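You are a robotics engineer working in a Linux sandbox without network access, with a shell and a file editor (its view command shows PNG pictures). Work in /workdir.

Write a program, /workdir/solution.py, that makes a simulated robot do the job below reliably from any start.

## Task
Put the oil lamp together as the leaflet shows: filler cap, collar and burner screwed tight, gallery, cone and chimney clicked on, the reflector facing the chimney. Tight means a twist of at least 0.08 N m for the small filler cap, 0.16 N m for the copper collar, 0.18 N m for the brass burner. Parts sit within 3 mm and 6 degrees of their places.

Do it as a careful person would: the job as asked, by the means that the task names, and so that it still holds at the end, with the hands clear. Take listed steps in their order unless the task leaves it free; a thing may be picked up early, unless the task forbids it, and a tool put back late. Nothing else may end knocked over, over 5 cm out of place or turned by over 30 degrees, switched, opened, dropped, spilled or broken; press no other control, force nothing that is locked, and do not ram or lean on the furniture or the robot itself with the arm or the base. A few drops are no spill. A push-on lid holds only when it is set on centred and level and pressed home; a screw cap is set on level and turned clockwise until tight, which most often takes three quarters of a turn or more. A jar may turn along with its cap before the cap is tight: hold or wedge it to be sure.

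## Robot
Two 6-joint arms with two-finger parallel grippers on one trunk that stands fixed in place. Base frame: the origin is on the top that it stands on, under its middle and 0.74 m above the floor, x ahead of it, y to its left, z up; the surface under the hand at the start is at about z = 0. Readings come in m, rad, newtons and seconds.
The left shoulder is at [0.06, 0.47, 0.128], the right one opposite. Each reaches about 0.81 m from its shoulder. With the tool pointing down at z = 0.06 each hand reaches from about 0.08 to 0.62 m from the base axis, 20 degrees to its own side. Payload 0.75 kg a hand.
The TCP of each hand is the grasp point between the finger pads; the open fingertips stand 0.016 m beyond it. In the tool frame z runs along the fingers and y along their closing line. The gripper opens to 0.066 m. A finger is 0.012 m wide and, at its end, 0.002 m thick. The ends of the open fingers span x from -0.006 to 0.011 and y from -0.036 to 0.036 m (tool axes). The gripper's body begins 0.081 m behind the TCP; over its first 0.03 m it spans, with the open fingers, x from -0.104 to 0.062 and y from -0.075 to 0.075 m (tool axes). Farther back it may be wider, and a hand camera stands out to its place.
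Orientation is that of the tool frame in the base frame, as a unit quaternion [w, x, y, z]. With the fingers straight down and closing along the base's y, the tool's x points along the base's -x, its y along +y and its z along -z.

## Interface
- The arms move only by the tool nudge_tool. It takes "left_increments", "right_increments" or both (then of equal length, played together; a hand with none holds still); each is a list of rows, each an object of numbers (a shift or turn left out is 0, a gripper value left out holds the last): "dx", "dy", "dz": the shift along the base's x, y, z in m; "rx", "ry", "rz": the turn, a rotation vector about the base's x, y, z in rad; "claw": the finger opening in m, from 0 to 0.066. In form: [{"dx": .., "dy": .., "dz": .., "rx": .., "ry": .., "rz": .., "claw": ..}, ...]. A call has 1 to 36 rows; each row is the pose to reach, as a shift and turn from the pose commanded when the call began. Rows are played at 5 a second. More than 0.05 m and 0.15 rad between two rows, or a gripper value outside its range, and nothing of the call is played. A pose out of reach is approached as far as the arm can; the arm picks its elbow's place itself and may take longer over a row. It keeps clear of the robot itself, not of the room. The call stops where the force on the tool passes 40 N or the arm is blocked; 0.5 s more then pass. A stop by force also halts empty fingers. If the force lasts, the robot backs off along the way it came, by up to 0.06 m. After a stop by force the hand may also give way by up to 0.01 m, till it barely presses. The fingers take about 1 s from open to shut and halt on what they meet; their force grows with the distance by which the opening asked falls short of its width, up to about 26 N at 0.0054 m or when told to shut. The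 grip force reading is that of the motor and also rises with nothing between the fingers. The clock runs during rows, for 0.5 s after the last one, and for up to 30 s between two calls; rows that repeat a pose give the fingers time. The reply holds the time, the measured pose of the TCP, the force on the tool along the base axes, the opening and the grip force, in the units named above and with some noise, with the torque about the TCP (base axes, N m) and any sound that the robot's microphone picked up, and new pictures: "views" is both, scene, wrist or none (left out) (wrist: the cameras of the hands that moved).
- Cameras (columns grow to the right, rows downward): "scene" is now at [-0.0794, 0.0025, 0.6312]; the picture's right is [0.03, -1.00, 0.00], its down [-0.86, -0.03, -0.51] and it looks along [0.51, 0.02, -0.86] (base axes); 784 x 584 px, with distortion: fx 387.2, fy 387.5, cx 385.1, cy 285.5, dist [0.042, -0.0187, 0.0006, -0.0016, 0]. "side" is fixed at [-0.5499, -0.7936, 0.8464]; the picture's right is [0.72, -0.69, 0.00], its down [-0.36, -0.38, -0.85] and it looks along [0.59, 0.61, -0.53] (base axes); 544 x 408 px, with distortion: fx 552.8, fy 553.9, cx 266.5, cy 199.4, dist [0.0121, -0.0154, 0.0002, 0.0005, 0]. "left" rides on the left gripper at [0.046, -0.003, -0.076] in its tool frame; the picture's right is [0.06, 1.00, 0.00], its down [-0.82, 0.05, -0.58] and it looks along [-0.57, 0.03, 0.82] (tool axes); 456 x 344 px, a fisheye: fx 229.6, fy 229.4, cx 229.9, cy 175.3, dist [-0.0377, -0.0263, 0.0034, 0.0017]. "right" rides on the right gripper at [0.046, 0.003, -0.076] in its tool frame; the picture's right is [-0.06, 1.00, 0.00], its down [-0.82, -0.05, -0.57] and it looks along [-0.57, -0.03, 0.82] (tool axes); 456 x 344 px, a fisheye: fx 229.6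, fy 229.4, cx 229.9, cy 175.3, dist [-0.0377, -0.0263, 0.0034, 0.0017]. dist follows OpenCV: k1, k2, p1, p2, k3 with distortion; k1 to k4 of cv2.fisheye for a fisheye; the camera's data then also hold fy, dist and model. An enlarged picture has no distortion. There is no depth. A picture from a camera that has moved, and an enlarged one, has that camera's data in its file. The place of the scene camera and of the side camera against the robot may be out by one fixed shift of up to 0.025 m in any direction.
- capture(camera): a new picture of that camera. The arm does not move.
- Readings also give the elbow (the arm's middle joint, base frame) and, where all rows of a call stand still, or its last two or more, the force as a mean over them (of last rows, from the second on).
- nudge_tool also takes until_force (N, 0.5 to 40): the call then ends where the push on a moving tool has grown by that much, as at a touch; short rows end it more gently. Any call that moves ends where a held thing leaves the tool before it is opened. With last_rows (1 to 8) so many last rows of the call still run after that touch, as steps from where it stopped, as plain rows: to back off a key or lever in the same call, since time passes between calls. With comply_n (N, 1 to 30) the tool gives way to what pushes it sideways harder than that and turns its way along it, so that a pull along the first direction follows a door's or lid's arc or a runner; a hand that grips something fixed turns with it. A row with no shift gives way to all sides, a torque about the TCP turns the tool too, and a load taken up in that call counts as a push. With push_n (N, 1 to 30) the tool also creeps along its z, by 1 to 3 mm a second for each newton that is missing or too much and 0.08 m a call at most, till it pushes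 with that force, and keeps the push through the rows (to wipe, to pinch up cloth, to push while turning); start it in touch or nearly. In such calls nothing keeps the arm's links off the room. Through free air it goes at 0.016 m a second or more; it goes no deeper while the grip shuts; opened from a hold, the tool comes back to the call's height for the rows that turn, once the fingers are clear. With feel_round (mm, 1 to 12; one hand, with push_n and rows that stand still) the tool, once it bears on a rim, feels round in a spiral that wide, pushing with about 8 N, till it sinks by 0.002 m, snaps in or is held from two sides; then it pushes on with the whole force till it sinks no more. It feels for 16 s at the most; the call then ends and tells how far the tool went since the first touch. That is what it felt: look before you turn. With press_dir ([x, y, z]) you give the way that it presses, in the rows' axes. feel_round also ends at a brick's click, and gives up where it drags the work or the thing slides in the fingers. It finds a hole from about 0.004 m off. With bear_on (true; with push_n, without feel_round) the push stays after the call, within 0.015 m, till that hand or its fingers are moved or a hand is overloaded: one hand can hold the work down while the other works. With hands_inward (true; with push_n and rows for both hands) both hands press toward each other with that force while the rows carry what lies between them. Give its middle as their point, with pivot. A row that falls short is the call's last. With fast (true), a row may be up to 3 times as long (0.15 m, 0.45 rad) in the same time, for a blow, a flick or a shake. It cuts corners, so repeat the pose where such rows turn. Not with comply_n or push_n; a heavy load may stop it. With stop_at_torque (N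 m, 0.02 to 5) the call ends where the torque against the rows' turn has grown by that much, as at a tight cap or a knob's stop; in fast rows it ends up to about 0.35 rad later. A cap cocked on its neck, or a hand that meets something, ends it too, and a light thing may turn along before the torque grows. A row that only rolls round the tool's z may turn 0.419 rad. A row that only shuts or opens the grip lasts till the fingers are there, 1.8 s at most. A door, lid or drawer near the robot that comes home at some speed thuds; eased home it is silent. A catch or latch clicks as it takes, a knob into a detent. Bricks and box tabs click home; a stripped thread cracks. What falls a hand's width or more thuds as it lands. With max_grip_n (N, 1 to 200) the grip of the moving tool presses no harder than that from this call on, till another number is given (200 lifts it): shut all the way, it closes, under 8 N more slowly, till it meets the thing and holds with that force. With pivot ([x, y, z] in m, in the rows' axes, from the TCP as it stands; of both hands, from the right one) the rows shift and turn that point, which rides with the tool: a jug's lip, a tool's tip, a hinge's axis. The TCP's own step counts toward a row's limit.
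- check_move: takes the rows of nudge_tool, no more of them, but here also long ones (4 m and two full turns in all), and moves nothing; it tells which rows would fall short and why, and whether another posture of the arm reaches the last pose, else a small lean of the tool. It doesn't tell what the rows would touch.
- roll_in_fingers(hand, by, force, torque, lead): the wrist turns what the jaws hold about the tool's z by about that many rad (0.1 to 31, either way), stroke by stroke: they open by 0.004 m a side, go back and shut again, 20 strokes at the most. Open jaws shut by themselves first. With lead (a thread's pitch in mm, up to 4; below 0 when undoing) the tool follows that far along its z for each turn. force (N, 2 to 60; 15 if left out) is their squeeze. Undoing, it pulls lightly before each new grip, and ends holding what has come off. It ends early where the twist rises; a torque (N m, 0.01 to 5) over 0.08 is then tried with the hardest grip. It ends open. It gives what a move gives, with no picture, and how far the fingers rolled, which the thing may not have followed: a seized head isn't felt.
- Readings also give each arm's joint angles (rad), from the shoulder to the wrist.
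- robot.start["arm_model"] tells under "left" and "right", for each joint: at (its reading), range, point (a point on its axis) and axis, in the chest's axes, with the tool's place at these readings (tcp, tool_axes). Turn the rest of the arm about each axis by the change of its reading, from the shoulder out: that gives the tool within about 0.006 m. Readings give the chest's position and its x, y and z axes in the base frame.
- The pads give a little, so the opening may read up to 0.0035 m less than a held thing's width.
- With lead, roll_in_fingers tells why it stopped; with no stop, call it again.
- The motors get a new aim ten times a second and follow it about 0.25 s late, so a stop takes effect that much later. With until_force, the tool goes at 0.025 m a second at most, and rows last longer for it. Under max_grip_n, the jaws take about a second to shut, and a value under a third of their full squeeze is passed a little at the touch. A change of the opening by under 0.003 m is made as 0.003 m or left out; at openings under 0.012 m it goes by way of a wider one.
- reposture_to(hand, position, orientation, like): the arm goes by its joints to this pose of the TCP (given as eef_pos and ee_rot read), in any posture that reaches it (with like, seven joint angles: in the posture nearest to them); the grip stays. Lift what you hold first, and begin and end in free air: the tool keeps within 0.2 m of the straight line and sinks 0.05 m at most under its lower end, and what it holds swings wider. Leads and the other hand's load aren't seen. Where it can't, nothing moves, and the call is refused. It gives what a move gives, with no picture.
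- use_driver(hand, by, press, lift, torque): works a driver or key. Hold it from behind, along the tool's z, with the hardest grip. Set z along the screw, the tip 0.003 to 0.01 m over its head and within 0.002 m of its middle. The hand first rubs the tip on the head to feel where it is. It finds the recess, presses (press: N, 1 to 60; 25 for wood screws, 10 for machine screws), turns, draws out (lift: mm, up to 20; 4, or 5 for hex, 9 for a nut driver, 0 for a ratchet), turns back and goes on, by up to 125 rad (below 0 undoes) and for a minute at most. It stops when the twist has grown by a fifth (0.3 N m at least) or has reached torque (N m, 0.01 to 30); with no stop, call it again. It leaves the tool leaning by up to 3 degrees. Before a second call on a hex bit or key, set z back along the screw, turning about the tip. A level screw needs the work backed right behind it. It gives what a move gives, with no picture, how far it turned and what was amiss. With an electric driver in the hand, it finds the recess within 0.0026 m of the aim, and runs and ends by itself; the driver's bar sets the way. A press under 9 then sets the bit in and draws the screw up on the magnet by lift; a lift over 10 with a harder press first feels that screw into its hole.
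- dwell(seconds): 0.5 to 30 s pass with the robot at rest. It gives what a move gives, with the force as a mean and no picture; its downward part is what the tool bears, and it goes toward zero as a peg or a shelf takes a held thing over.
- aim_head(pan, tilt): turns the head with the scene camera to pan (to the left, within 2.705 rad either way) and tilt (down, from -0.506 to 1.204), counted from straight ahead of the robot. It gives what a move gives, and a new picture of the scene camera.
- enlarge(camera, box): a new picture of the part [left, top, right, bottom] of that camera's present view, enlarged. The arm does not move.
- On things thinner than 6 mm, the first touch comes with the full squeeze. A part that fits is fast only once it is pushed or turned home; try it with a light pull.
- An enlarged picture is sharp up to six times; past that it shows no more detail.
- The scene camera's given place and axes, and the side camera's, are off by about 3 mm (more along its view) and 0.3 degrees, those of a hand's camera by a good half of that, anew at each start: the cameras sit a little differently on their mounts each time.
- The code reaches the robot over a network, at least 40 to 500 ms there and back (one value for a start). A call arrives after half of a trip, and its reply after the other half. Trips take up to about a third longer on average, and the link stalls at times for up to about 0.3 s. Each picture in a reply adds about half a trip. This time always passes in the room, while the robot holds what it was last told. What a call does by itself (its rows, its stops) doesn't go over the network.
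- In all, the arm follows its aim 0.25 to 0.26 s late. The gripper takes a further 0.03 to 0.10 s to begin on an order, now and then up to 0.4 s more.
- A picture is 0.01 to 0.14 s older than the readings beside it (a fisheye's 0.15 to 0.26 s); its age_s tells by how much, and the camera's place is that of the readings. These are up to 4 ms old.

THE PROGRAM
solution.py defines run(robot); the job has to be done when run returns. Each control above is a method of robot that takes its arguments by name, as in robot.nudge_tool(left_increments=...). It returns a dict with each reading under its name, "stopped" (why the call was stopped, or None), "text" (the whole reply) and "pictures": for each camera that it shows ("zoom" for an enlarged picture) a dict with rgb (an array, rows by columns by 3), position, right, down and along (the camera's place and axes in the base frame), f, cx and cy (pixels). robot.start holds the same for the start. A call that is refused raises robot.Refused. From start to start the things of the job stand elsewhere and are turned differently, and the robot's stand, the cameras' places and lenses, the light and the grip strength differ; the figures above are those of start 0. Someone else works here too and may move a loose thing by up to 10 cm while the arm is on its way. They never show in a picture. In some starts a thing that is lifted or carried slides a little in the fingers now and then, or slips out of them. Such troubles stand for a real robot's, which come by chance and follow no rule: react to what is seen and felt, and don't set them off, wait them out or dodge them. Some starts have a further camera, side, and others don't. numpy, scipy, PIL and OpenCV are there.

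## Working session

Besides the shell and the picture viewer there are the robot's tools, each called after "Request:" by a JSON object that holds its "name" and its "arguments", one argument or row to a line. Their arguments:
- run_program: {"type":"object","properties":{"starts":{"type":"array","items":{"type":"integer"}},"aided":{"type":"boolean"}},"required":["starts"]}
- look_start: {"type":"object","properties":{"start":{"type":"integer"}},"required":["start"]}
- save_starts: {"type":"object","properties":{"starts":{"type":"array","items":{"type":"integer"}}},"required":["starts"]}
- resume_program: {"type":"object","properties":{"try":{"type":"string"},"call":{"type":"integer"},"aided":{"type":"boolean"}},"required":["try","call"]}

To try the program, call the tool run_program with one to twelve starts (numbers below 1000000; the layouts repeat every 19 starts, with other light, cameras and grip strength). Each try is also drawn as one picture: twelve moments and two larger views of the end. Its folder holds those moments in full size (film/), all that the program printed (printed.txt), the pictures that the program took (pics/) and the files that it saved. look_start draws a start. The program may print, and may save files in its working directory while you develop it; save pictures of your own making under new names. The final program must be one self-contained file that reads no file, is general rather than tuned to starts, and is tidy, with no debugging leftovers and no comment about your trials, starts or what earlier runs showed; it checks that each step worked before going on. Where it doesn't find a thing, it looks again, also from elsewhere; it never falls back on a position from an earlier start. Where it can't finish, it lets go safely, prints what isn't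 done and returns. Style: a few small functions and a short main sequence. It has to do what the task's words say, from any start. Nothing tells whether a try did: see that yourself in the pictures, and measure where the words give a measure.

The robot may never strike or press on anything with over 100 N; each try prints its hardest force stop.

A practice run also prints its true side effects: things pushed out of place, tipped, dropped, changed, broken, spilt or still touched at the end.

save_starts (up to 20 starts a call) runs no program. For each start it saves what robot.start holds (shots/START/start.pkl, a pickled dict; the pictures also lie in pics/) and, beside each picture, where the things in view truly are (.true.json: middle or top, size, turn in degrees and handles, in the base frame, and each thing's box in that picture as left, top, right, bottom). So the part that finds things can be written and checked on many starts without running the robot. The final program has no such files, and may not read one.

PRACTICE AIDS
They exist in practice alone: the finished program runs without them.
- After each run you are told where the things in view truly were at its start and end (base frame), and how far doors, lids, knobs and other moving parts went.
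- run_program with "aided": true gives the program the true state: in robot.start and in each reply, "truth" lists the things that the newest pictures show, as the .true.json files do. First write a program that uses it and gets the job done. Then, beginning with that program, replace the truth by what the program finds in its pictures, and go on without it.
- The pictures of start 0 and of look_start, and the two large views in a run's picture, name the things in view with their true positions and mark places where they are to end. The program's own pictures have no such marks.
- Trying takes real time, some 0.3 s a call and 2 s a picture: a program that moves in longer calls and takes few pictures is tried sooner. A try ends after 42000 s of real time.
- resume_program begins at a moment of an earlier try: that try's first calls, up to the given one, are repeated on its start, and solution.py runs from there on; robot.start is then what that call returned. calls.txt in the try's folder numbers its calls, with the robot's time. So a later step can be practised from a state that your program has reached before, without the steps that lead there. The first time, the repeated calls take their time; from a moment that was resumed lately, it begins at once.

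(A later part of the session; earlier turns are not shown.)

```bash
cd /workdir && cat src/50_room.py src/60_survey.py src/65_calib.py
```

```text
# ---------------------------------------------------------------- moving among the things

SAFE = 0.015


def facing_down(x, y, z, yaw):
    return standing(x, y, yaw, z) @ turn(y=np.pi)


class Room:
    """Where everything is believed to be, and ways through it for the arms."""

    def __init__(self, robot):
        self.robot = robot
        self.arms = [Arm(robot, "left"), Arm(robot, "right")]
        self.places = {}                 # frames of the things that stand or lie on their own
        self.mounted = {}                # frames, in the fount's, of the parts that are on the lamp
        self.lamp = MODELS["fount"]
        self.in_holder = set(IN_HOLDER)
        self.random = np.random.default_rng(0)

    def model(self, name):
        return self.lamp if name == "fount" else MODELS[name]

    def other(self, arm):
        return self.arms[arm is self.arms[0]]

    def things(self, *without):
        return [(self.model(name), frame) for name, frame in self.places.items() if name not in without]

    def robot_parts(self, arms):
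        parts = [(MAST, np.eye(4))] + [(PLINTH, pose(shoulder(side) * [1, 1, 0])) for side in (1, -1)]
        for arm in arms:
            parts += zip((UPPER_LINK, FORE_LINK, WHOLE_HAND), links(arm.side, arm.q))
        return parts

    def clearance(self, arm, postures, without=(), opening=None, load=None, table=True):
        """The least gap, up to 0.04 m, round the arm and its load in each posture."""
        frames = np.array([links(arm.side, q) for q in postures])
        opening = arm.opening if opening is None else opening
        hand = [PALM.skin, finger(opening, 1), finger(opening, -1)]
        if load or arm.load:
            name, held = load or arm.load
            hand.append(apply(held, self.model(name).skin))
        spine = np.linspace([0, 0, 0], [0, 0, FOREARM], 11)
        hand, fore, upper = (np.einsum("kij,nj->kni", frames[:, link, :3, :3], points) + frames[:, link, None, :3, 3]
                             for link, points in ((2, np.concatenate(hand)), (1, spine), (0, spine[5:])))
        gaps = [np.full(len(frames), 0.04), fore[..., 2].min(1) - 0.045]
        gaps.append(hand[..., 2].min(1) if table else hand[:, :len(PALM.skin), 2].min(1))
        other = self.other(arm)
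        carried = [(self.model(other.load[0]), other.tool @ other.load[1])] if other.load else []
        limbs = np.concatenate([fore, upper], 1)
        for model, frame in self.things(*without) + self.robot_parts([other]) + carried:
            gaps.append(model.distance(apply(inv(frame), hand)).min(1))
            if model is not PLINTH:
                gaps.append(model.distance(apply(inv(frame), limbs), 0.09).min(1) - 0.045)
        own = np.einsum("kji,knj->kni", frames[:, 0, :3, :3], hand - frames[:, 0, None, :3, 3])
        return np.min(gaps + [UPPER_LINK.distance(own).min(1)], 0)

    def way_is_free(self, arm, start, end, margins):
        """Whether the straight way between two postures keeps clear; margins are those of its two ends."""
        travel = np.abs(end - start) @ [0.55, 0.55, 0.45, 0.2, 0.22, 0.12]
        shares = np.linspace(0, 1, int(travel / 0.02) + 3)
        needed = np.minimum(SAFE, np.minimum(margins[0] + 0.06 * travel * shares, margins[1] + 0.06 * travel * (1 - shares)))
        postures = start + shares[:, None] * (end - start)
        return all((self.clearance(arm, postures[some]) >= needed[some]).all() for some in (slice(2, None, 5), slice(1, -1)))

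    def route(self, arm, goal):
        """Postures by way of which the arm gets to the goal posture."""
        ends = [arm.q, goal]
        margins = np.minimum(self.clearance(arm, ends) - 0.003, SAFE)
        if self.way_is_free(arm, *ends, margins):
            return [goal]
        nodes = list(ends)
        for q, rise in product(ends, (0.04, 0.09, 0.16, 0.24)):
            nodes.append(inverse(arm.side, shift(z=rise) @ forward(arm.side, q)))
        for _ in range(4):
            for share in self.random.uniform(0, 1, 14):
                q = ends[0] + share * (ends[1] - ends[0]) + self.random.normal(0, [0.25, 0.25, 0.25, 0.1, 0.2, 0.1])
                q[1] -= self.random.uniform(0, 0.6)
                nodes.append(np.clip(q, JOINT_LOW + [0.2, 0.8, 0.3, 0.2, 2.2, 0.1], JOINT_HIGH - 0.15))
            nodes = ends + [q for q in nodes[2:] if q is not None and self.clearance(arm, [q])[0] > SAFE]
            way = self.shortest_way(arm, nodes, np.r_[margins, [SAFE] * (len(nodes) - 2)])
            if way:
                return way
        raise Trouble(f"there is no free way for the {arm.name} arm")

    def shortest_way(self, arm, nodes, margins):
        tools = np.array([forward(arm.side, q)[:3, 3] for q in nodes])
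        lengths, checked = cdist(tools, tools) + 0.1 * cdist(nodes, nodes) + 0.03, set()
        for _ in range(60):
            before = dijkstra(lengths, indices=0, return_predecessors=True)[1]
            if before[1] < 0:
                return None
            chain = [1]
            while chain[0]:
                chain.insert(0, before[chain[0]])
            for a, b in zip(chain, chain[1:]):
                if (a, b) not in checked and not self.way_is_free(arm, nodes[a], nodes[b], margins[[a, b]]):
                    lengths[a, b] = lengths[b, a] = 0
                    break
                checked.add((a, b))
            else:
                return [nodes[k] for k in chain[1:]]
        return None

    def move(self, arm, tool, claw=None):
        arm.travel(self.route(arm, arm.joints_for(tool)), claw=claw)

    def park(self, *arms):
        """Take the hands out of the work and out of the head camera's view."""
        for arm in arms or self.arms:
            home = facing_down(0.26, 0.52 * arm.side, 0.29, 0.25 * arm.side)
            if size(change(arm.tool, home)) > 0.08:
                self.move(arm, home)
                arm.restate()


# ---------------------------------------------------------------- finding the things

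def disc(radius):
    return [(radius * np.cos(a), radius * np.sin(a)) for a in np.linspace(0, 2 * np.pi, 24)]


def rectangle(xs, ys):
    return [(xs[0], ys[0]), (xs[1], ys[0]), (xs[1], ys[1]), (xs[0], ys[1])]


CHIMNEY_LYING = shift(z=0.0325) @ turn(y=100 * DEG) @ shift(z=-0.075)
# colour, outline from above (mm), the height of that outline, and the turns worth trying
LOOKS = {
    "fount": ("red", disc(70), 0.03, [0]),
    "leaflet": ("any", rectangle((-214, 214), (0, 40)), 0.0, range(-150, -29, 3)),
    "holder": ("warm", rectangle((-80, 80), (-38, 38)), 0.008, range(0, 180, 5)),
    "chimney": ("pale", [(-86, -24), (0, -39), (86, -24), (86, 24), (0, 39), (-86, 24)], 0.033, range(0, 180, 6)),
    "gallery": ("warm", disc(30), 0.006, [0]),
    "burner": ("warm", disc(24), 0.014, [0]),
    "collar": ("warm", disc(21), 0.01, [0]),
    "cone": ("pale", disc(16), 0.015, [0]),
    "cap": ("warm", disc(14), 0.01, [0]),
}
BOTH_WAYS = [range(-8, 9, 4), range(172, 189, 4)]
TURNS = {"fount": [range(0, 360, 6)], "burner": [range(0, 360, 8)], "holder": BOTH_WAYS, "chimney": BOTH_WAYS}
ON_TABLE = np.array([0.01, 0.01, 0.0004, 0.003, 0.003, 0.2])
MAP_CELL = 2.5 * MM
MAP = np.stack(np.meshgrid(np.arange(-0.2, 0.85, MAP_CELL), np.arange(-0.7, 0.7, MAP_CELL)), -1)
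IN_REACH = np.hypot(MAP[..., 0] - 0.06, np.abs(MAP[..., 1]) - 0.47) < 0.63
AHEAD = (np.abs(MAP[..., 0] - 0.5) < 0.2) & (np.abs(MAP[..., 1]) < 0.3)


def warmth(picture):
    colour = np.log(picture.image + 8)
    return colour[..., 0] - colour[..., 2], colour[..., 0] - colour[..., 1]


def colour_masks(picture):
    """Where the picture is redder than the table, by kinds of colour."""
    over_blue, over_green = warmth(picture)
    values = over_blue[(picture.free > 0) & (picture.image.mean(2) > 45)]
    table = np.median(values[values < np.percentile(values, 5) + 0.18])
    lift = over_blue - table
    red = (lift > 0.6) & (over_green > 0.75 * over_blue)
    masks = {"any": lift > 0.11, "red": red, "warm": (lift > 0.42) & ~red, "pale": (lift > 0.09) & (lift < 0.42)}
    return {kind: (mask & (picture.free > 0)).astype(np.float32) for kind, mask in masks.items()}


def silhouette(picture, model, frame):
    mask = np.zeros(picture.free.shape, np.uint8)
    for inner, shape in model.pieces:
        rings = picture.project(apply(frame @ inner, shape.skin()))
        slices = [rings[k:k + 24] for k in range(0, len(rings) - 12, 12)] if isinstance(shape, Lathe) else [rings]
        for points in slices:
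            cv2.fillConvexPoly(mask, cv2.convexHull(np.clip(points, -3e3, 3e3).round().astype(np.int32)), 1)
    return mask


def likely_places(picture, name, unknown=1, count=3):
    """Frames on the table at which the picture looks most like this thing, the best first."""
    colour, outline, height, turns = LOOKS[name]
    masks = colour_masks(picture)
    spots = picture.project(np.dstack([MAP, np.full(MAP.shape[:2], height)])).astype(np.float32)
    own, clutter = (cv2.remap(masks[kind] * unknown, spots, None, cv2.INTER_LINEAR) for kind in (colour, "any"))
    scores = []
    half = int(np.linalg.norm(outline, axis=1).max() * MM / MAP_CELL) + 7
    for degrees in turns:
        inside = np.zeros((2 * half + 1,) * 2, np.float32)
        corners = np.array(outline) @ turn(z=degrees * DEG)[:2, :2].T * MM / MAP_CELL + half
        cv2.fillPoly(inside, [corners.round().astype(np.int32)], 1)
        around = cv2.dilate(inside, cv2.getStructuringElement(cv2.MORPH_ELLIPSE, (11, 11))) - inside
        scores.append(cv2.filter2D(own, -1, inside / inside.sum()) - cv2.filter2D(clutter, -1, around / around.sum()))
    best, which, found = np.max(scores, 0) * (AHEAD if name == "leaflet" else IN_REACH), np.argmax(scores, 0), []
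    while len(found) < count and best.max() > 0.25:
        cell = np.unravel_index(best.argmax(), best.shape)
        found.append(standing(*MAP[cell], turns[which[cell]] * DEG))
        best[np.linalg.norm(MAP - MAP[cell], axis=2) < (0.07 if name == "fount" else 0.03)] = 0
    return found


def colour_agrees(picture, name, frame):
    """Whether the model covers its own colour; copper is redder than brass."""
    inside = (silhouette(picture, MODELS[name], frame) & picture.free) > 0
    if not inside.any():
        return False
    over_blue, over_green = (np.median(channel[inside]) for channel in warmth(picture))
    coppery = over_green > 0.45 * over_blue
    return (colour_masks(picture)[LOOKS[name][0]][inside].mean() > 0.4
            and (name not in ("cap", "collar", "burner", "gallery") or coppery == (name == "collar")))


class Eyes:
    """The cameras. Pass an arm for that hand's camera, or None for the head's."""

    def __init__(self, room):
        self.room, self.robot = room, room.robot
        self.head = self.robot.start["pictures"]["scene"]
        self.head_frame = camera_frame(self.head)

    def develop(self, arm, data, error=np.eye(4)):
        """The picture, with the robot blanked out. error moves the camera, and its own hand along with it."""
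        if arm:
            other = self.room.other(arm)
            bodies = [apply(tool, finger(opening, way)) for way in (1, -1)
                      for tool, opening in [(error @ arm.tool, arm.opening)] + [(other.tool, other.opening)] * bool(other.load)]
            return Picture(data, error @ arm.tool @ arm.mount, bodies)
        parts = self.room.robot_parts([]) + [part for arm in self.room.arms for part in
                                             zip((UPPER_LINK, FORE_LINK, PALM), links(arm.side, arm.q))]
        bodies = [apply(frame @ inner, shape.skin()) for model, frame in parts for inner, shape in model.pieces]
        bodies += [apply(arm.tool, finger(arm.opening, way)) for arm in self.room.arms for way in (1, -1)]
        return Picture(data, self.head_frame, bodies)

    def overview(self, arm=None):
        camera = arm.name if arm else "scene"
        return self.develop(arm, self.robot.capture(camera=camera)["pictures"][camera])

    def close_up(self, arm, point, radius):
        """An enlarged picture of the ball round this point."""
        lens, frame = (arm.lens, arm.tool @ arm.mount) if arm else (self.head, self.head_frame)
        rim = project(lens, frame, point + radius * np.concatenate([frame[:3, :3].T, -frame[:3, :3].T]))
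        whole = np.array(lens["rgb"].shape[1::-1])
        aspect = np.ones(2) if arm else whole / whole[1]
        half = np.minimum(max(np.ptp(rim, axis=0).max() / 2, 40 if arm else 49) * aspect, whole / 2)
        middle = np.clip((rim.min(0) + rim.max(0)) / 2, half, whole - half)
        box = np.r_[middle - half, middle + half].round().astype(int).tolist()
        return self.develop(arm, self.robot.enlarge(camera=arm.name if arm else "scene", box=box)["pictures"]["zoom"])

    def examine(self, arm, name, spot, doubt=ON_TABLE):
        """Look closely at a likely place. Returns the fit of the thing and the picture, or None."""
        model, carried = self.room.model(name), self.room.in_holder if name == "holder" else ()
        for part in carried:
            model = model.joined(MODELS[part], IN_HOLDER[part])
        others = self.room.things(name, "leaflet", *carried)
        rest = CHIMNEY_LYING if name == "chimney" else np.eye(4)
        picture = self.close_up(arm, apply(spot @ rest, model.ball[0]), model.ball[1] + 0.02)
        fits = []
        for turns in TURNS.get(name, [[0]]):
            guesses = [spot @ turn(z=degrees * DEG) @ rest for degrees in turns]
            guess = max((picture.slide(model, frame, 0.018, others) for frame in guesses), key=lambda tried: tried[1])[0]
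            fits.append(Fit(model, [picture], guess, doubt, others))
        fit = max(fits, key=lambda each: each.match)
        note(name, fit.match, fits[0].match, fits[-1].match, colour_agrees(picture, name, fit.frame), fit.frame[:3, 3])
        return (fit, picture) if fit.match > (0.42 if name in ("holder", "chimney") else 0.55) and colour_agrees(picture, name, fit.frame) else None

    def search(self, names, arm=None):
        """Find these things in one camera's view and note their places. Returns those that it does not show."""
        room, picture = self.room, self.overview(arm)
        for name in names:
            room.places.pop(name, None)
        for name in (name for name in LOOKS if name in names):
            known = sum((silhouette(picture, *thing) for thing in room.things("reflector")), 0 * picture.free)
            for spot in likely_places(picture, name, cv2.dilate(known, np.ones((5, 5))) == 0):
                if name == "leaflet":
                    room.places[name] = spot
                elif seen := self.examine(arm, name, spot):
                    room.places[name] = seen[0].frame
                if name in room.places:
                    break
            if name == "holder" and name in room.places:
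                room.places.update({part: room.places[name] @ IN_HOLDER[part] for part in room.in_holder})
        return [name for name in names if name not in room.places]


# ---------------------------------------------------------------- calibration

OFFSET_DOUBT = np.array([1.3, 0.6, 0.7, 1.6, 2.5, 3.5]) * DEG
MOUNT_DOUBT = np.r_[[2 * MM] * 3, [0.25 * DEG] * 3]
HEAD_DOUBT = np.r_[[0.015] * 3, [0.3 * DEG] * 3]
FREE = np.r_[[0.03] * 3, [0.1] * 3]


def viewpoint(arm, target, azimuth, tilt, roll, distance, aside=13 * DEG):
    """The tool pose from which the hand's camera sees the target, clear of the fingers."""
    axes = (turn(z=azimuth) @ turn(y=np.pi - tilt) @ turn(z=roll))[:3, :3]
    return pose(target - axes @ (arm.mount[:3, 3] + distance * np.array([-np.sin(aside), 0, np.cos(aside)])), axes)


def varied_views(room, arm, count):
    """Postures, as unlike one another as may be, that look at the fount."""
    target, postures = apply(room.places["fount"], [0, 0, 0.04]), []
    outward = np.arctan2(*(target - shoulder(arm.side))[1::-1])
    for azimuth, tilt, roll, distance in room.random.uniform([-1.9, 0, -2.6, 0.19], [1.9, 0.9, 2.6, 0.3], (500, 4)):
        q = inverse(arm.side, viewpoint(arm, target, outward + azimuth, tilt, roll, distance), margin=0.15)
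        if q is not None and forward(arm.side, q)[2, 3] > 0.13 and abs(q[3]) < 1.1 and len(postures) < 70:
            postures.append(q)
    postures = np.array(postures).reshape(-1, 6)
    postures = postures[room.clearance(arm, postures) > 0.039] if len(postures) else postures
    if len(postures) < count:
        raise Trouble(f"the {arm.name} hand cannot look at the fount")
    spread = cdist(*[postures * [3, 2, 2, 1.3, 1.3, 0.5]] * 2)
    chosen = [np.argmin(np.abs(postures[:, 3]) + np.abs(postures[:, 5]))]
    while len(chosen) < count:
        chosen.append(spread[chosen].min(0).argmax())
    return postures[chosen[:1] + sorted(chosen[1:], key=lambda k: postures[k, 5])]


class Calibration:
    """Finds the joint offsets and the cameras' true mounts that make all views of the fount agree."""

    def __init__(self, room, eyes):
        self.room, self.eyes, self.sightings = room, eyes, []
        self.mounts, self.head = {arm: arm.mount for arm in room.arms}, eyes.head_frame
        fount = room.places["fount"]
        self.values = np.r_[np.zeros(30), fount[:2, 3], heading(fount)]

    def add(self, arm, fit, picture):
        noise = np.diag(np.r_[[0.5 * MM] * 3, [0.15 * DEG] * 3] ** 2) if arm else 0
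        weight = np.linalg.cholesky(np.linalg.inv(np.linalg.inv(fit.information + np.diag(FREE ** -2)) + noise)).T
        self.sightings.append((arm, arm and arm.read, inv(picture.frame) @ fit.frame, weight))
        self.values = least_squares(self.misses, self.values, x_scale=0.01, loss="soft_l1", f_scale=2.0).x
        for each in self.room.arms:
            each.offsets, each.mount = self.of_arm(self.values, each)
        self.eyes.head_frame = changed(self.head, self.values[24:30])
        self.room.places["fount"] = standing(*self.values[30:])

    def of_arm(self, values, arm):
        own = values[:12] if arm.side > 0 else values[12:24]
        return own[:6], changed(self.mounts[arm], own[6:])

    def misses(self, values):
        misses = [values[:30] / np.r_[OFFSET_DOUBT, MOUNT_DOUBT, OFFSET_DOUBT, MOUNT_DOUBT, HEAD_DOUBT]]
        for arm, read, seen, weight in self.sightings:
            if arm:
                offsets, mount = self.of_arm(values, arm)
                camera = forward(arm.side, read + offsets) @ mount
            else:
                camera = changed(self.head, values[24:30])
            misses.append(weight @ change(camera @ seen, standing(*values[30:])))
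        return np.concatenate(misses)


def sight_fount(room, eyes, arm, first):
    """Fit the fount in the hand's picture; at first it may be far from where it is expected."""
    guess, model = room.places["fount"], room.lamp
    picture = eyes.close_up(arm, apply(guess, [0, 0, 0.035]), 0.125 if first else 0.095)
    start = picture.slide(model, guess, 0.06 if first else 0.025)[0]
    fit = Fit(model, [picture], guess, FREE, room.things("fount", "leaflet"), picture.slide(model, start, 0.01)[0])
    for angle in (0, 0.1, -0.1, 0.2, -0.2):
        if fit.match < 0.85:
            other = Fit(model, [picture], guess, FREE, room.things("fount", "leaflet"),
                        standing(*fit.frame[:2, 3], heading(guess) + angle, fit.frame[2, 3]))
            fit = max(fit, other, key=lambda each: each.match)
    note("fount view", fit.match, change(fit.frame, guess) * [1e3, 1e3, 1e3, 57, 57, 57])
    return (fit, picture) if fit.match > 0.75 else None


def calibrate(room, eyes):
    room.park()
    picture = eyes.overview()
    spots = likely_places(picture, "fount")
    seen = next(filter(None, (eyes.examine(None, "fount", spot, np.r_[FREE[:3], ON_TABLE[3:]]) for spot in spots)), None)
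    if not seen:
        raise Trouble("the fount is not to be seen")
    room.places["fount"] = seen[0].frame
    calibration = Calibration(room, eyes)
    calibration.add(None, *seen)
    eyes.search(["leaflet", "holder"])
    for arm in room.arms:
        views = 0
        for q in varied_views(room, arm, 7):
            arm.travel(room.route(arm, q))
            if seen := sight_fount(room, eyes, arm, views == 0):
                calibration.add(arm, *seen)
                views += 1
        room.park(arm)
        if views < 5:
            raise Trouble(f"the {arm.name} hand's camera does not find the fount")
    note("misses", calibration.misses(calibration.values)[30:].reshape(-1, 6).std(1), calibration.values[:30] * 1e3)
```

```bash
cd /workdir && cat src/70_plan.py src/80_work.py; cat exp/note.py exp/log.py exp/e16.py
```

```text
# ---------------------------------------------------------------- planning grasps

@dataclass
class Part:
    """How a part is held and put on. Heights (mm) are those of its bottom on the lamp."""
    seat: float                  # where it ends
    gates: tuple                 # where it enters something narrow, the highest first
    width: float                 # of the place where it is held
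    grasp: float                 # the TCP's height over its bottom
    over: np.ndarray = field(default_factory=lambda: np.eye(4))
    slants: tuple = (0, -12, 12, -24, 24)    # degrees between the fingers and its axis that are worth trying
    twist: float = 0.0           # N m that make it tight
    clicks: bool = False

    def at(self, height):
        return self.over @ shift(z=height * MM)


PARTS = {
    "fount": Part(0, (0,), 30, 72.5),
    "cap": Part(52, (64,), 25, 22, FILLER, twist=0.08),
    "collar": Part(54, (66,), 40, 19, twist=0.16),
    "wick": Part(13, (80, 28), 13, 88, slants=(-35, -25, 0, 25, 35)),
    "burner": Part(68, (115, 80), 43.6, 22, twist=0.18),
    "gallery": Part(93, (115, 103), 59.2, 18, clicks=True),
    "cone": Part(95.5, (115, 103), 32, 22, clicks=True),
    "chimney": Part(95.5, (127, 107), 40, 134, slants=(-95, -80, -65, -52, 0, 52, 65, 80, 95), clicks=True),
    "reflector": Part(6, (45.6,), 3, 134.5, shift(y=0.07265), slants=(-60, -45, -30, 30, 45, 60)),
}
SLANTED = ("wick", "chimney", "reflector")
HOVER = 0.025
BACK_OFF = shift(z=-0.05)


def spare_opening(name):
    return min(PARTS[name].width * MM + 0.022, OPEN)


def grasps(name, frame):
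    """Tool frames, in the part's own, that hold it."""
    part = PARTS[name]
    centre, inward, spins = shift(z=part.grasp * MM), np.eye(4), np.arange(0, 360, 15) * DEG
    if name == "reflector":
        centre, inward, spins = centre @ shift(y=-0.0075), shift(z=-0.047), (0, np.pi)
    elif name == "burner":
        spins = spins[np.abs(np.cos(spins)) > 0.7]
    elif lean(frame) > 0.6:
        spins = np.arctan2(frame[2, 1], frame[2, 0]) + np.array([0, 15, -15, 180, 195, 165]) * DEG
    return [centre @ turn(z=spin) @ turn(y=np.pi + slant * DEG) @ inward for spin in spins for slant in part.slants]


def comfort(arm, tools):
    """The postures of these tool poses and how far they keep from awkward ones, or None if one is out of reach."""
    postures = [inverse(arm.side, tool) for tool in tools]
    if any(q is None for q in postures) or np.abs(np.diff(postures, axis=0)).max(initial=0) > 1:
        return None
    q = np.array(postures)
    return q, -(np.maximum(0.7 - q[:, 2], 0) + np.maximum(q[:, 2] - 2.3, 0) + np.maximum(0.8 - q[:, 4], 0)
                + 0.15 * q[:, 3] ** 2 + 0.02 * q[:, 5] ** 2).max()


def rate(room, arm, tools, name, without):
    """How well the open hand can take these poses: the more the better, and None for not at all."""
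    rated = comfort(arm, tools)
    if rated is None:
        return None
    gap = room.clearance(arm, rated[0], (name, *without), spare_opening(name), table=False).min()
    return rated[1] + 60 * min(gap, 0.025) if gap > 0.005 else None


def lift_for(room, name):
    return 0.06 if name in room.in_holder else 0.05


def ways_to_pick(room, name):
    """(rating, arm, grasp) for each way in which the part can be taken, the best first."""
    frame, ways = room.places[name], []
    for arm, grasp in product(room.arms, grasps(name, frame)):
        tool = frame @ grasp
        rating = rate(room, arm, [tool @ BACK_OFF, tool, shift(z=lift_for(room, name)) @ tool], name, ())
        if rating is not None:
            ways.append((rating - (name not in SLANTED) * 2 * lean(grasp @ turn(y=np.pi)), arm, grasp))
    return sorted(ways, key=lambda way: -way[0])


def way_to_put(room, arm, name, grasp):
    """The best turn of the part about its axis for putting it on the lamp with this grasp, and its rating."""
    part, lamp, ways = PARTS[name], room.places["fount"], []
    for spin in (0,) if name == "reflector" else np.arange(0, 360, 20) * DEG:
        tools = [lamp @ part.at(height) @ turn(z=spin) @ grasp for height in (part.gates[0] + HOVER / MM, part.seat)]
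        rating = rate(room, arm, tools + [tools[1] @ BACK_OFF], name, () if name in SLANTED else ("fount",))
        if rating is not None:
            ways.append((rating, spin))
    return max(ways, default=None)


def plan(room, name):
    """The arm, grasp and turn on the lamp that suit the part best, or None."""
    best, puts = (-np.inf, None), {}
    for rating, arm, grasp in ways_to_pick(room, name):
        kind = (arm, *grasp[2, :3].round(2), round(grasp[1, 1]) * (name == "reflector"))
        if rating > best[0] and kind not in puts:
            puts[kind] = put = way_to_put(room, arm, name, grasp)
            if put and min(rating, put[0]) > best[0]:
                best = min(rating, put[0]), (arm, grasp, put[1])
    return best[1]


def lookout(room, arm, target):
    """A posture from which this hand's camera sees, from the side, what the other hand does at the target."""
    worker, found = room.other(arm), []
    outward = np.arctan2(*(target - shoulder(arm.side))[1::-1])
    for azimuth, tilt, roll, distance, aside in room.random.uniform([-1.5, 0.3, -3, 0.27, 0.2], [1.5, 1.5, 3, 0.42, 0.8], (900, 5)):
        tool = viewpoint(arm, target, outward + azimuth, tilt, roll, distance, aside)
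        sight = (apply(tool, arm.mount[:3, 3]) - target) / distance
        rated = 0.2 < sight[2] < 0.6 and comfort(arm, [tool])
        if rated:
            found.append((rated[1] + min(abs(sight @ worker.tool[:3, 1]), 0.6) - sight[2] - 2 * distance, rated[0][0], sight * distance))
    screens = room.things("fount") + room.robot_parts([]) + [(PALM, worker.tool)]
    for _, q, sight in sorted(found, key=lambda each: -each[0])[:60]:
        ray = target + np.linspace(0, 0.85, 30)[:, None] * sight
        if room.clearance(arm, [q])[0] > 0.035 and all(model.distance(apply(inv(frame), ray)).min() > 0.025 for model, frame in screens):
            return q
    raise Trouble(f"the {arm.name} hand has no place to watch from")


def work_place(room):
    """Where the fount may be slid to so that both hands reach it, with room round it and its bracket to the front left."""
    here, places = room.places["fount"], []
    swing = wrap(heading(here) + 50 * DEG)
    swing -= np.clip(swing, -30 * DEG, 30 * DEG)
    rim = np.array([(x * MM, y * MM, z) for x, y in disc(70) + [(-13, 79), (13, 79)] for z in (0.005, 0.03)])
    tall = [thing for name in ("leaflet", "reflector") if name in room.places for thing in [(room.model(name), room.places[name])]]
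    for x, y in [here[:2, 3], *product(np.arange(0.15, 0.37, 0.01), np.arange(-0.1, 0.1, 0.01))]:
        reach = np.hypot(x - 0.06, abs(y) + 0.47)
        way = [standing(*(here[:2, 3] + k * ([x, y] - here[:2, 3])), heading(here) - k * swing) for k in np.linspace(0.1, 1, 10)]
        if reach < 0.57:
            points = np.array([apply(frame, rim) for frame in way])
            gaps = np.min([model.distance(apply(inv(frame), points)).min(1) for model, frame in room.things("fount") + room.robot_parts([])], 0)
            mast = [[x, y, z] for z in (0.1, 0.16, 0.22)]
            air = min(model.distance(apply(inv(frame), mast), 0.2).min() for model, frame in tall)
            cost = (size([x, y] - here[:2, 3]) + 10 * max(reach - 0.53, 0) + 8 * max(0.035 - gaps[-1], 0) + 6 * max(0.15 - air, 0))
            places.append((cost + 10 * (gaps.min() < 0.008), way[-1]))
    return min(places, key=lambda place: place[0])


# ---------------------------------------------------------------- handling

SEEN_FROM_HAND = np.array([0.01, 0.01, 0.003, 0.012, 0.012, 0.08])
LAMP_FROM_HAND = np.array([0.005, 0.005, 0.004, 0.012, 0.012, 0.05])
IN_FINGERS = np.array([0.003, 0.003, 0.003, 0.08, 0.08, 0.08])


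def locate(room, eyes, arm, name, reach=0.015):
    """Where a thing stands, as this hand's camera sees it."""
    model, guess = room.model(name), room.places[name]
    others = room.things(name, "leaflet")
    picture = eyes.close_up(arm, apply(guess, model.ball[0]), model.ball[1] + reach)
    turned = [guess @ turn(z=degrees * DEG) for degrees in (range(-40, 41, 8) if name == "burner" else [0])]
    start = max((picture.slide(model, frame, reach, others) for frame in turned), key=lambda tried: tried[1])[0]
    guess = pose(guess[:3, 3], start[:3, :3])
    fit = Fit(model, [picture], guess, SEEN_FROM_HAND * (3 if name in SLANTED else 1), others, start)
    note("locate", name, fit.match, change(fit.frame, guess) * [1e3, 1e3, 1e3, 57, 57, 57])
    keep("locate", [picture], [(model, fit.frame)], others)
    if fit.match < 0.45:
        raise Trouble(f"the {name} is not where it was")
    return fit.frame


def take(room, eyes, arm, name, grasp):
    """Come down on a thing, looking again on the way, and shut the fingers on it."""
    room.move(arm, room.places[name] @ grasp @ BACK_OFF, claw=spare_opening(name))
    for back, reach in ((0.032, 0.015), (0.024, 0.006)):
        room.places[name] = locate(room, eyes, arm, name, reach)
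        tool = room.places[name] @ grasp
        arm.settle(tool @ shift(z=-back), (0, 0, TIP), tool[:3, 2], 1.2 * MM)
    arm.advance(tool, 0.008)
    note("at grasp", change(tool, arm.tool)[:3] * 1000)
    arm.grip(0)
    note("grip", name, arm.opening)
    if not -4.5 < arm.opening / MM - PARTS[name].width < 2:
        raise Trouble(f"the fingers did not shut on the {name}")
    arm.load = name, inv(arm.tool) @ room.places.pop(name)


def let_go(room, arm):
    """Open the fingers and draw them back. What they held stands upright."""
    arm.press(0)
    name, held = arm.load
    frame = arm.tool @ held
    arm.grip(min(arm.opening + 0.016, OPEN))
    room.places[name], arm.load = standing(*frame[:2, 3], heading(frame), frame[2, 3]), None
    arm.glide(arm.tool @ BACK_OFF)


def place_fount(room, eyes):
    cost, goal = work_place(room)
    here = room.places["fount"]
    note("work place", cost, goal[:2, 3], heading(goal) / DEG, here[:2, 3], heading(here) / DEG)
    if size(change(goal, here)) < 0.005:
        return
    for _, arm, grasp in ways_to_pick(room, "fount"):
        way = [changed(here, change(goal, here) * k) @ grasp for k in np.linspace(0, 1, 8)]
        if rate(room, arm, way + [way[-1] @ BACK_OFF], "fount", ()) is not None:
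            take(room, eyes, arm, "fount", grasp)
            arm.glide(changed(shift(z=0.012) @ arm.tool, change(goal, here) * [1, 1, 0, 0, 0, 1]), 0.006)
            show(arm, "slid")
            arm.glide(goal @ shift(z=-0.002) @ grasp, 0.006)
            show(arm, "down")
            let_go(room, arm)
            room.park(arm)
            return
    raise Trouble("no hand can slide the fount")


def watch(room, eyes, arm):
    """Measure, with both hands' cameras, the held part against the lamp. Returns the lamp's frame."""
    name, held = arm.load
    model, part, lamp = MODELS[name], arm.tool @ held, room.places["fount"]
    pictures = []
    for viewer in (arm, room.other(arm)):
        spots = np.array([apply(part, [0, 0, 0]), apply(part, [0, 0, 2 * model.ball[0][2]]), apply(lamp, [0, 0, 0.04])])
        picture = eyes.close_up(viewer, (spots.min(0) + spots.max(0)) / 2, max(0.07, np.ptp(spots[:, 2]) / 2 + 0.02))
        others = [(model, part)] + room.things("fount", "leaflet")
        start = picture.slide(room.lamp, lamp, 0.012, others, level=viewer is arm)[0]
        fit = Fit(room.lamp, [picture], lamp, LAMP_FROM_HAND, others, start)
        note("  lamp", viewer.name, fit.match, change(fit.frame, lamp) * [1e3, 1e3, 1e3, 57, 57, 57])
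        if fit.match < 0.5:
            raise Trouble("the lamp is not where it was")
        lamp = fit.frame if viewer is arm else lamp
        pictures.append(eyes.develop(viewer, picture.data, lamp @ inv(fit.frame)))
    fit = Fit(model, pictures, part, IN_FINGERS, [(room.lamp, lamp)])
    note("  part", fit.match, "moved", change(fit.frame, part) * [1e3, 1e3, 1e3, 57, 57, 57], "on lamp",
         change(inv(lamp @ PARTS[name].over) @ fit.frame, np.eye(4))[:3] * 1e3, lean(inv(lamp) @ fit.frame) / DEG)
    keep("watch", pictures, [(model, fit.frame), (room.lamp, lamp)], [])
    if fit.match < 0.4:
        raise Trouble(f"the {name} is not in the fingers as it was")
    arm.load = name, inv(arm.tool) @ fit.frame
    room.places["fount"] = lamp


def on_lamp(room, arm):
    """The held part's frame, counted from the lamp's foot under its place."""
    name, held = arm.load
    return inv(room.places["fount"] @ PARTS[name].over) @ arm.tool @ held


def holding_at(room, arm, height):
    """The tool pose that holds its load upright at this height over its place."""
    name, held = arm.load
    spin = 0 if name == "reflector" else heading(on_lamp(room, arm))
    return room.places["fount"] @ PARTS[name].at(height) @ turn(z=spin) @ inv(held)


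def pass_gate(room, eyes, arm, gate):
    """Line the part up just over a narrow place and lower it in."""
    name = arm.load[0]
    depth = min(7, gate + 1.5 - PARTS[name].seat)
    for attempt in range(5):
        for height in (gate + 10, gate + 3):
            arm.settle(holding_at(room, arm, height), arm.load[1][:3, 3], within=0.6 * MM)
            watch(room, eyes, arm)
        arm.advance(holding_at(room, arm, gate - depth))
        note("sunk", on_lamp(room, arm)[:3, 3] * 1000)
        watch(room, eyes, arm)
        if on_lamp(room, arm)[2, 3] < (gate - 2.5) * MM:
            return
    raise Trouble(f"the {name} does not go in")


def grasp_for_stroke(room, arm, name):
    """The upright grasp that leaves the wrist the longest clockwise turn."""
    frame = room.places[name]
    upright = [(grasp, inverse(arm.side, frame @ grasp)) for grasp in grasps(name, frame) if grasp[2, 2] < -0.999]
    return max(((grasp, q) for grasp, q in upright if q is not None), key=lambda way: arm.side * way[1][5])[0]


def screw_tight(room, eyes, arm, name):
    """Run the part down its thread, then twist it slowly, bearing on it so that the fount stays put."""
    last_turns = []
    for _ in range(12):
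        take(room, eyes, arm, name, grasp_for_stroke(room, arm, name))
        if last_turns:
            arm.press(last_turns.pop(0))
            show(arm, "pressed")
            tight = not arm.twist(0.7, 0.03, stop_at_torque=1.5 * PARTS[name].twist + 0.03)
        else:
            arm.press(4)
            tight = False
            if not arm.twist(arm.wrist_room(1), 0.25, stop_at_torque=0.06):
                last_turns = [8, 14, 20]
        show(arm, "twisted")
        let_go(room, arm)
        arm.restate()
        tr(room.robot, name, "fount")
        if tight:
            return
    raise Trouble(f"the {name} does not get tight")


def bring(room, eyes, name):
    """Take a part and hold it over the lamp, with the other hand watching."""
    planned = plan(room, name)
    if not planned:
        raise Trouble(f"no hand can take the {name}")
    arm, grasp, spin = planned
    part = PARTS[name]
    take(room, eyes, arm, name, grasp)
    arm.glide(shift(z=lift_for(room, name)) @ arm.tool)
    room.in_holder.discard(name)
    room.move(arm, room.places["fount"] @ part.at(part.gates[0] + HOVER / MM) @ turn(z=spin) @ grasp)
    watcher = room.other(arm)
    watcher.travel(room.route(watcher, lookout(room, watcher, apply(room.places["fount"], part.at(part.gates[0])[:3, 3]))), claw=OPEN)
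    watch(room, eyes, arm)
    return arm


def confirm(room, eyes, name):
    """See, with the hands away, that the part sits in its place; from then on it counts as part of the lamp."""
    part, model = PARTS[name], MODELS[name]
    room.park()
    frame = room.places.pop(name)
    if eyes.search(["fount"]):
        raise Trouble("the lamp is not to be seen")
    lamp = room.places["fount"]
    guess = lamp @ part.at(part.seat) @ turn(z=heading(inv(lamp) @ frame))
    picture = eyes.close_up(None, apply(guess, model.ball[0]), model.ball[1] + 0.02)
    fit = Fit(model, [picture], guess, np.array([0.0004, 0.0004, 0.005, 0.01, 0.01, 0.2]), [(room.lamp, lamp)])
    note("confirm", name, fit.match, change(fit.frame, guess) * [1e3, 1e3, 1e3, 57, 57, 57])
    keep("confirm", [picture], [(model, fit.frame), (room.lamp, lamp)], [])
    room.mounted[name] = part.at(part.seat) @ turn(z=heading(inv(lamp) @ fit.frame))
    room.lamp = room.lamp.joined(model, room.mounted[name])


_notes=open('notes.txt','w'); _robot=[None]; _kept=[0]
def note(*a): print(f'#{_robot[0].n}' if _robot[0] else '',*[round(float(x),4) if isinstance(x,(float,np.floating)) else x for x in a],file=_notes,flush=True)
def keep(tag,pictures,items,others):
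    ims=[]
    for p in pictures:
        im=np.ascontiguousarray(p.data['rgb']).copy(); im[p.free==0]=im[p.free==0]*.75+np.array([50,0,0]); k=520/im.shape[0]
        im=cv2.resize(im,None,fx=k,fy=k,interpolation=cv2.INTER_CUBIC)
        for j,((m,f),col) in enumerate(zip(items,[(0,255,0),(0,255,255),(255,255,0)])):
            for x,y in (p.project(apply(f,p.lines(m,f,list(others)+items[:j]+items[j+1:])[0]))+.5)*k-.5: cv2.circle(im,(int(round(x*8)),int(round(y*8))),6,col,-1,cv2.LINE_AA,3)
        ims.append(im[:520])
    cv2.imwrite(f'k{_robot[0].n:03d}_{tag}.jpg',np.hstack(ims)[...,::-1])


import pickle, base64, time
np.set_printoptions(precision=2,suppress=True,linewidth=200)
CKPT=None
class Log:
    def __init__(s,robot):
        s.r=robot; s.start=robot.start; s.Refused=robot.Refused; s.n=0; s.T={}; _robot[0]=s
        s.f=open('log.pkl','wb'); s.save('start',{},robot.start)
    def save(s,name,kw,rep):
        d=dict(rep); s.last=rep
        if 'truth' in rep:
            s.T.update({t['name'].split()[-1]:t for t in rep['truth'] if not(t['name']=='leaflet' and abs(t['centre'][1])>.5)})
        d['pictures']={c:{k:(v if k!='rgb' else cv2.imencode('.png',v)[1]) for k,v in p.items()} for c,p in rep.get('pictures',{}).items()}
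        pickle.dump((s.n,name,kw,d),s.f); s.f.flush()
        if name=='nudge_tool':
            ex={k:v for k,v in rep.items() if not k.startswith(('left_','right_','chest','head')) and k not in('text','truth','pictures','time_s') and v is not None and 'joints allow' not in k}
            if ex: note('!!',str({k:v for k,v in ex.items() if not k.startswith('stopped in')})[:120])
    def __getattr__(s,name):
        fn=getattr(s.r,name)
        def call(**kw):
            s.n+=1
            rep=fn(**kw); s.save(name,kw,rep); return rep
        return call
def show(A,t=''):
    r=A.reply; n=A.name
    note(t,'p',A.tool[:3,3]*1000,'F',A.force,'M',A.moment,'op',A.opening,'q6 %.3f'%A.read[5])
def tr(robot,*names):
    if not robot.T: return
    robot.capture(camera='scene')
    for n in names: t=robot.T[n]; note('   T',n,t['centre'],t['yaw'],t['tilt'],{k:v for k,v in t.items() if k not in('name','centre','yaw','tilt','size','foot_top_z')} or '')
def small(d): return dict(d,rgb=d['rgb'].shape)
def big(d): return dict(d,rgb=np.zeros(d['rgb'],np.uint8))
def ckpt(room,eyes,tag,**more):
    st=dict(n=_robot[0].n,more=more,room={k:v for k,v in vars(room).items() if k not in('robot','arms','lamp')},eyes=dict(head=small(eyes.head),head_frame=eyes.head_frame),
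      arms=[{k:(small(v) if k=='lens' else v) for k,v in vars(a).items() if k not in('robot','reply')} for a in room.arms])
    pickle.dump(st,open(f'ck_{tag}.pkl','wb')); note('CKPT',tag)
def restore(robot):
    st=pickle.loads(base64.b64decode(CKPT)); robot.n=st['n']
    room=Room.__new__(Room); vars(room).update(st['room']); room.robot=robot; room.arms=[]
    for d in st['arms']:
        a=Arm.__new__(Arm); vars(a).update(d); a.robot=robot; a.lens=big(d['lens']); a.reply={}; a.way=getattr(a,'way',np.zeros(6)); room.arms.append(a)
    room.lamp=MODELS['fount']
    for n,f in room.mounted.items(): room.lamp=room.lamp.joined(MODELS[n],f)
    eyes=Eyes.__new__(Eyes); eyes.room=room; eyes.robot=robot; eyes.head=big(st['eyes']['head']); eyes.head_frame=st['eyes']['head_frame']
    return room,eyes,st['more']
def run(robot):
    robot=Log(robot); room=Room(robot); eyes=Eyes(room)
    calibrate(room,eyes); note('MISSING',eyes.search(list(LOOKS))); ckpt(room,eyes,'survey')
    place_fount(room,eyes); note(room.places['fount'][:3,3]); eyes.search(['fount']); tr(robot,'fount'); ckpt(room,eyes,'placed')
    for name in ('cap','collar'):
        eyes.search([name])
        A=bring(room,eyes,name)
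        pass_gate(room,eyes,A,PARTS[name].gates[0]); let_go(room,A); room.park(room.other(A)); tr(robot,name,'fount'); ckpt(room,eyes,name+'_in')
        screw_tight(room,eyes,A,name); confirm(room,eyes,name); ckpt(room,eyes,name)
```

```bash
cd /workdir && cat dv.py dev.py t6.py mont.py; cat exp/e17.py; ls runs | tail -20; ls start0/pics
```

```text
"""dev helpers on top of the final sources"""
from dev import *
import glob as _g
for _f in sorted(_g.glob('/workdir/src/*.py')): exec(compile(open(_f).read(),_f,'exec'))
from exp.base import truth
np.set_printoptions(precision=2,suppress=True,linewidth=200)
def draw(p,items,k=1.,crop=True,others=()):
    im=cv2.resize(p.data['rgb'],None,fx=k,fy=k,interpolation=cv2.INTER_CUBIC); Q=[]
    im=np.ascontiguousarray(im)
    for (m,f),col in zip(items,[(0,255,0),(255,0,255),(0,255,255),(255,255,0)]*4):
        q=(p.project(apply(f,p.lines(m,f,others)[0]))+.5)*k-.5; Q.append(q)
        for x,y in q: cv2.circle(im,(int(round(x*8)),int(round(y*8))),5,col,-1,cv2.LINE_AA,3)
    q=np.concatenate(Q)
    if crop and len(q):
        lo=np.maximum(q.min(0).astype(int)-15,0); hi=q.max(0).astype(int)+15; im=im[lo[1]:hi[1],lo[0]:hi[0]]
    return im
def fitsize(im,s=330):
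    k=s/max(im.shape[:2]); return cv2.resize(im,None,fx=k,fy=k,interpolation=cv2.INTER_AREA if k<1 else cv2.INTER_CUBIC)
def drawfit(p,items,s=330,others=()):
    return fitsize(draw(p,items,min(6,s/max(draw(p,items,1,others=others).shape[:2])),others=others),s)
def dims(make,D,free,obs,reaches,dsig=2.):
    """obs: list of [picture, frame, doubt, others]; refines D (mm) and frames"""
    D=dict(D); D0=dict(D); nf=len(free); G=lambda d:make(type('G',(),d)); g0=[o[1].copy() for o in obs]
    for reach in reaches:
        m=G(D); ms=[G(dict(D,**{n:D[n]+.01})) for n in free]; H=np.zeros((nf+6*len(obs),)*2); g=np.zeros(len(H)); st=[]
        for k,(p,f,doubt,others) in enumerate(obs):
            eye=apply(inv(f),p.eye); allp=m.edges(eye)[0]; pts,tan=p.lines(m,f,others)
            idx=[np.argmin(((allp-q)**2).sum(1)) for q in pts]
            F=Fit.__new__(Fit); F.frame=f; sl,off,con=F.measure(p,pts,tan,reach)
            J=np.zeros((len(pts),len(H))); s=slice(nf+6*k,nf+6*k+6); J[:,s]=sl
            for a,m2 in enumerate(ms):
                e=m2.edges(eye)[0]
                if len(e)==len(allp): J[:,a]=(((e[idx]-pts)@f[:3,:3].T)*sl[:,:3]).sum(1)/.01
            sg=max(.5,reach/4); w=np.clip((con-.03)/.1,0,1)/(sg**2+off**2)
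            H+=J.T@(J*w[:,None]); g+=J.T@(w*off); st.append(np.mean((abs(off)<1.2)&(con>.04)))
            pr=1/np.array(doubt)**2; H[s,s]+=np.diag(pr); g[s]-=pr*change(f,g0[k])
        for a,n in enumerate(free): H[a,a]+=1/dsig**2; g[a]-=(D[n]-D0[n])/dsig**2
        x=np.linalg.solve(H,g)
        for a,n in enumerate(free): D[n]+=x[a]
        for k,o in enumerate(obs): o[1]=changed(o[1],x[nf+6*k:][:6])
    sd=np.sqrt(np.diag(np.linalg.inv(H)))
    print(', '.join(f'{n}={D[n]:.2f}' +(f'({sd[a]:.1f})' if sd[a]>.15 else '') for a,n in enumerate(free))); print('match',np.round(st,2))
    return D,G(D)
OFF={'left':np.array([-1.05,0.04,-0.12,1.05,1.87,-0.65])*DEG,'right':np.array([-1.25,0.32,0.02,1.45,1.54,-5.58])*DEG}
def handpic(L,k,hand):
    r=[r for n,_,_,r in L if n<=k and hand+'_eef_pos' in r][-1]; q=np.array(r[hand+'_joint angles'])[[0,1,3,4,5,6]]; s=1 if hand=='left' else -1
    d=P(L,k); return Picture(d,forward(s,q+OFF[hand])@inv(forward(s,q))@camera_frame(d))
SH=dict(zip((0,2,4,7,14,16),pickle.load(open('/workdir/sh.pkl','rb'))))
def scenepic(s,k):
    L=load(f'/workdir/runs/006_start{s}'); d=P(L,k); T=truth(L[0][3]); T.update(truth(L[3][3]))
    return Picture(d,pose(-SH[s])@camera_frame(d)),T
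def tframe(t): return standing(t['centre'][0],t['centre'][1],t['yaw']*DEG)
def note(*a): print('  .',*[round(float(x),3) if isinstance(x,(float,np.floating)) else x for x in a])
class Replay:
    """stands in for the robot: overview from a log, zooms by upscaling"""
    def __init__(s,L,k):
        s.start=dict(L[0][3]); s.start['pictures']={c:dec(p) for c,p in L[0][3]['pictures'].items()}
        s.last=[r for n,_,_,r in L if n<=k and 'left_eef_pos' in r][-1]; s.pic=P(L,k,'scene')
        s.T={t['name'].split()[-1]:t for r in (L[0][3],L[k][3]) for t in r.get('truth',[]) if not(t['name']=='leaflet' and abs(t['centre'][1])>.5)}
    def capture(s,camera): return {'pictures':{'scene':s.pic}}
    def enlarge(s,camera,box):
        d=dict(s.pic); k=784/(box[2]-box[0]); z=dict(d,f=d['f']*k,cx=(d['cx']-box[0]+.5)*k-.5,cy=(d['cy']-box[1]+.5)*k-.5,fy=d['fy']*k)
        z['rgb']=cv2.resize(d['rgb'][box[1]:box[3],box[0]:box[2]],None,fx=k,fy=k,interpolation=cv2.INTER_CUBIC)
        return {'pictures':{'zoom':z}}
def replay(run,k=3):
    r=Replay(load(run),k); room=Room(r)
    for a in room.arms: a.take(r.last)
    return r,room,Eyes(room)
CEN={'fount':(0,.0047,0),'leaflet':(0,.093,0),'chimney':(0,0,.075),'reflector':(0,-.0045,.09)}
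def cmp(T,room):
    for n,f in room.places.items():
        if n in T and n not in('wick','reflector'):
            t=T[n]; print(n,np.round((apply(f,CEN.get(n,(0,0,0)))[:2]-t['centre'][:2])*1000).astype(int),round(wrap(heading(f)-t['yaw']*DEG)/DEG) if n in('fount','leaflet','holder') else '',end='; ')
    print()
class Tape:
    """plays a log back, whatever is asked"""
    class Refused(Exception): pass
    def __init__(s,run,k=0):
        s.L=load(run); s.n=k; s.start=s.get(0); s.T={}
    def get(s,k):
        r=dict(s.L[k][3]); r['pictures']={c:dec(p) for c,p in r['pictures'].items()}
        if hasattr(s,'T'): s.T.update({t['name'].split()[-1]:t for t in r.get('truth',[]) if not(t['name']=='leaflet' and abs(t['centre'][1])>.5)})
        return r
    def __getattr__(s,name):
        if name=='T': raise AttributeError
        def call(**kw):
            s.n+=1
            if s.n>=len(s.L) or s.L[s.n][1]!=name: raise EOFError(f'tape differs at {s.n}: {name}')
            return s.get(s.n)
        return call
TR=pickle.load(open('/workdir/truth0.pkl','rb'))
def layout(s,chim=0.):
    global _R
    if '_R' not in globals(): _R=Replay(load('runs/021_start11'),3)
    room=Room(_R)
    for a in room.arms: a.take(_R.last)
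    for n,t in TR[s].items():
        if n in('wick','reflector'): continue
        room.places[n]=tframe(t)@inv(pose(CEN.get(n,(0,0,0)))) if n!='chimney' else standing(*t['centre'][:2],chim)@CHIMNEY_LYING
    room.places.update({p:room.places['holder']@IN_HOLDER[p] for p in IN_HOLDER})
    return room
def keep(*a): pass
import pickle, json, glob, os, numpy as np, cv2
from PIL import Image
from mont import mont
np.set_printoptions(precision=4,suppress=True,linewidth=200)
def rundir(n):
    return sorted(glob.glob(f'/workdir/runs/{n:03d}_*'))[0] if isinstance(n,int) else n
def load(n):
    out=[]
    with open(rundir(n)+'/log.pkl','rb') as f:
        while True:
            try: out.append(pickle.load(f))
            except EOFError: break
    return out
def pic(n,call,cam=None):
    fs=sorted(glob.glob(rundir(n)+f'/pics/{call:03d}_{cam or "*"}.png'))
    f=fs[0]; d=json.load(open(f[:-4]+'.json'))
    for k in ('position','right','down','along','dist'):
        if k in d: d[k]=np.array(d[k])
    d['rgb']=np.array(Image.open(f).convert('RGB')); return d

def dec(p):
    p=dict(p); p['rgb']=cv2.imdecode(p['rgb'],cv2.IMREAD_COLOR); return p
def P(L,call,cam=None):
    d=[r for n,_,_,r in L if n==call][0]['pictures']
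    return dec(d[cam] if cam else list(d.values())[0])
from dv import *
import sys
def cmds(run,hand,lo,hi,show=True):
    L=load(run); side=1 if hand=='left' else -1; C=None; out=[]
    for n,name,kw,r in L:
        if name=='reposture_to' and kw['hand']==hand:
            w,x,y,z=kw['orientation']; C=pose(kw['position'],Rotation.from_quat([x,y,z,w]).as_matrix())
        elif name=='nudge_tool' and hand+'_increments' in kw and C is not None:
            rows=kw[hand+'_increments']; Cs=[changed(C,np.array([e[k] for k in('dx','dy','dz','rx','ry','rz')])) for e in rows]; C=Cs[-1]
            q=np.delete(r[hand+'_joint angles'],2)
            if r['stopped']: C=forward(side,q)
            qc=inverse(side,C,0.0)
            if qc is not None and lo<=n<=hi:
                out.append((n,qc,q,[inverse(side,c,0.) for c in Cs]))
                if show: print(n,len(rows),'cmd',(qc*1000).round(0),'read-cmd',((q-qc)*1000).round(0),'cart',(change(forward(side,q),C)*1000).round(1),'j3',r[hand+'_joint angles'][2])
    return out
if __name__=='__main__': cmds('runs/030_start0','left',317,349)
import sys
from PIL import Image
def mont(files,out,cols=2,scale=1.0):
    ims=[Image.open(f).convert('RGB') if isinstance(f,str) else (f if isinstance(f,Image.Image) else Image.fromarray(f)) for f in files]
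    if scale!=1: ims=[i.resize((int(i.width*scale),int(i.height*scale)),Image.LANCZOS) for i in ims]
    w=max(i.width for i in ims);h=max(i.height for i in ims)
    W=Image.new('RGB',(w*cols,h*((len(ims)+cols-1)//cols)))
    for k,i in enumerate(ims): W.paste(i,((k%cols)*w,(k//cols)*h))
    W.save(out)
if __name__=='__main__':
    mont(sys.argv[4:],sys.argv[1],int(sys.argv[2]),float(sys.argv[3]))
def run(robot):
    robot=Log(robot); room,eyes,more=restore(robot)
    A=room.arms[0]; A.restate()
    base=A.command.copy(); way=np.array([1,1,1,1,-1,1]); J=jacobian(1,A.q)
    def rep(tag,seqs):
        res=[]
        for rows in seqs:
            A.play(rows); res.append(np.r_[change(forward(1,A.read),forward(1,rows[-1]))[:3]*1000,(A.read-rows[-1])*1000])
        res=np.array(res); note(tag,'sd',res[1:].std(0)); note(res.round(1))
    note(base)
    back=-way*(2*DEAD_BAND+.006)
    rep('same',[[base+back]*2+[base]*2]*7)
    rep('hold',[[base]*4]*4)
    rep('same slow',[[base+back*k for k in (.5,1,1,1,.8,.6,.4,.2,0,0)]]*7)
    up=np.linalg.solve(J,[0,0,.02,0,0,0])
    rep('from 20 above',[[base+up*k for k in (.5,1,1,.8,.6,.4,.2,0,0)]]*7)
    rep('steps down 1mm',[[base-up*k/20]*2 for k in range(1,15)])
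022_start8
022_start9
023_start10
023_start12
023_start13
023_start14
023_start15
023_start16
023_start17
023_start18
024_start5
025_start5
026_start5
027_start5
028_start11
028_start5
029_start5
030_start0
030_start5
031_start0
000_left.json
000_left.png
000_right.json
000_right.png
000_scene.json
000_scene.png
000_side.json
000_side.png
```

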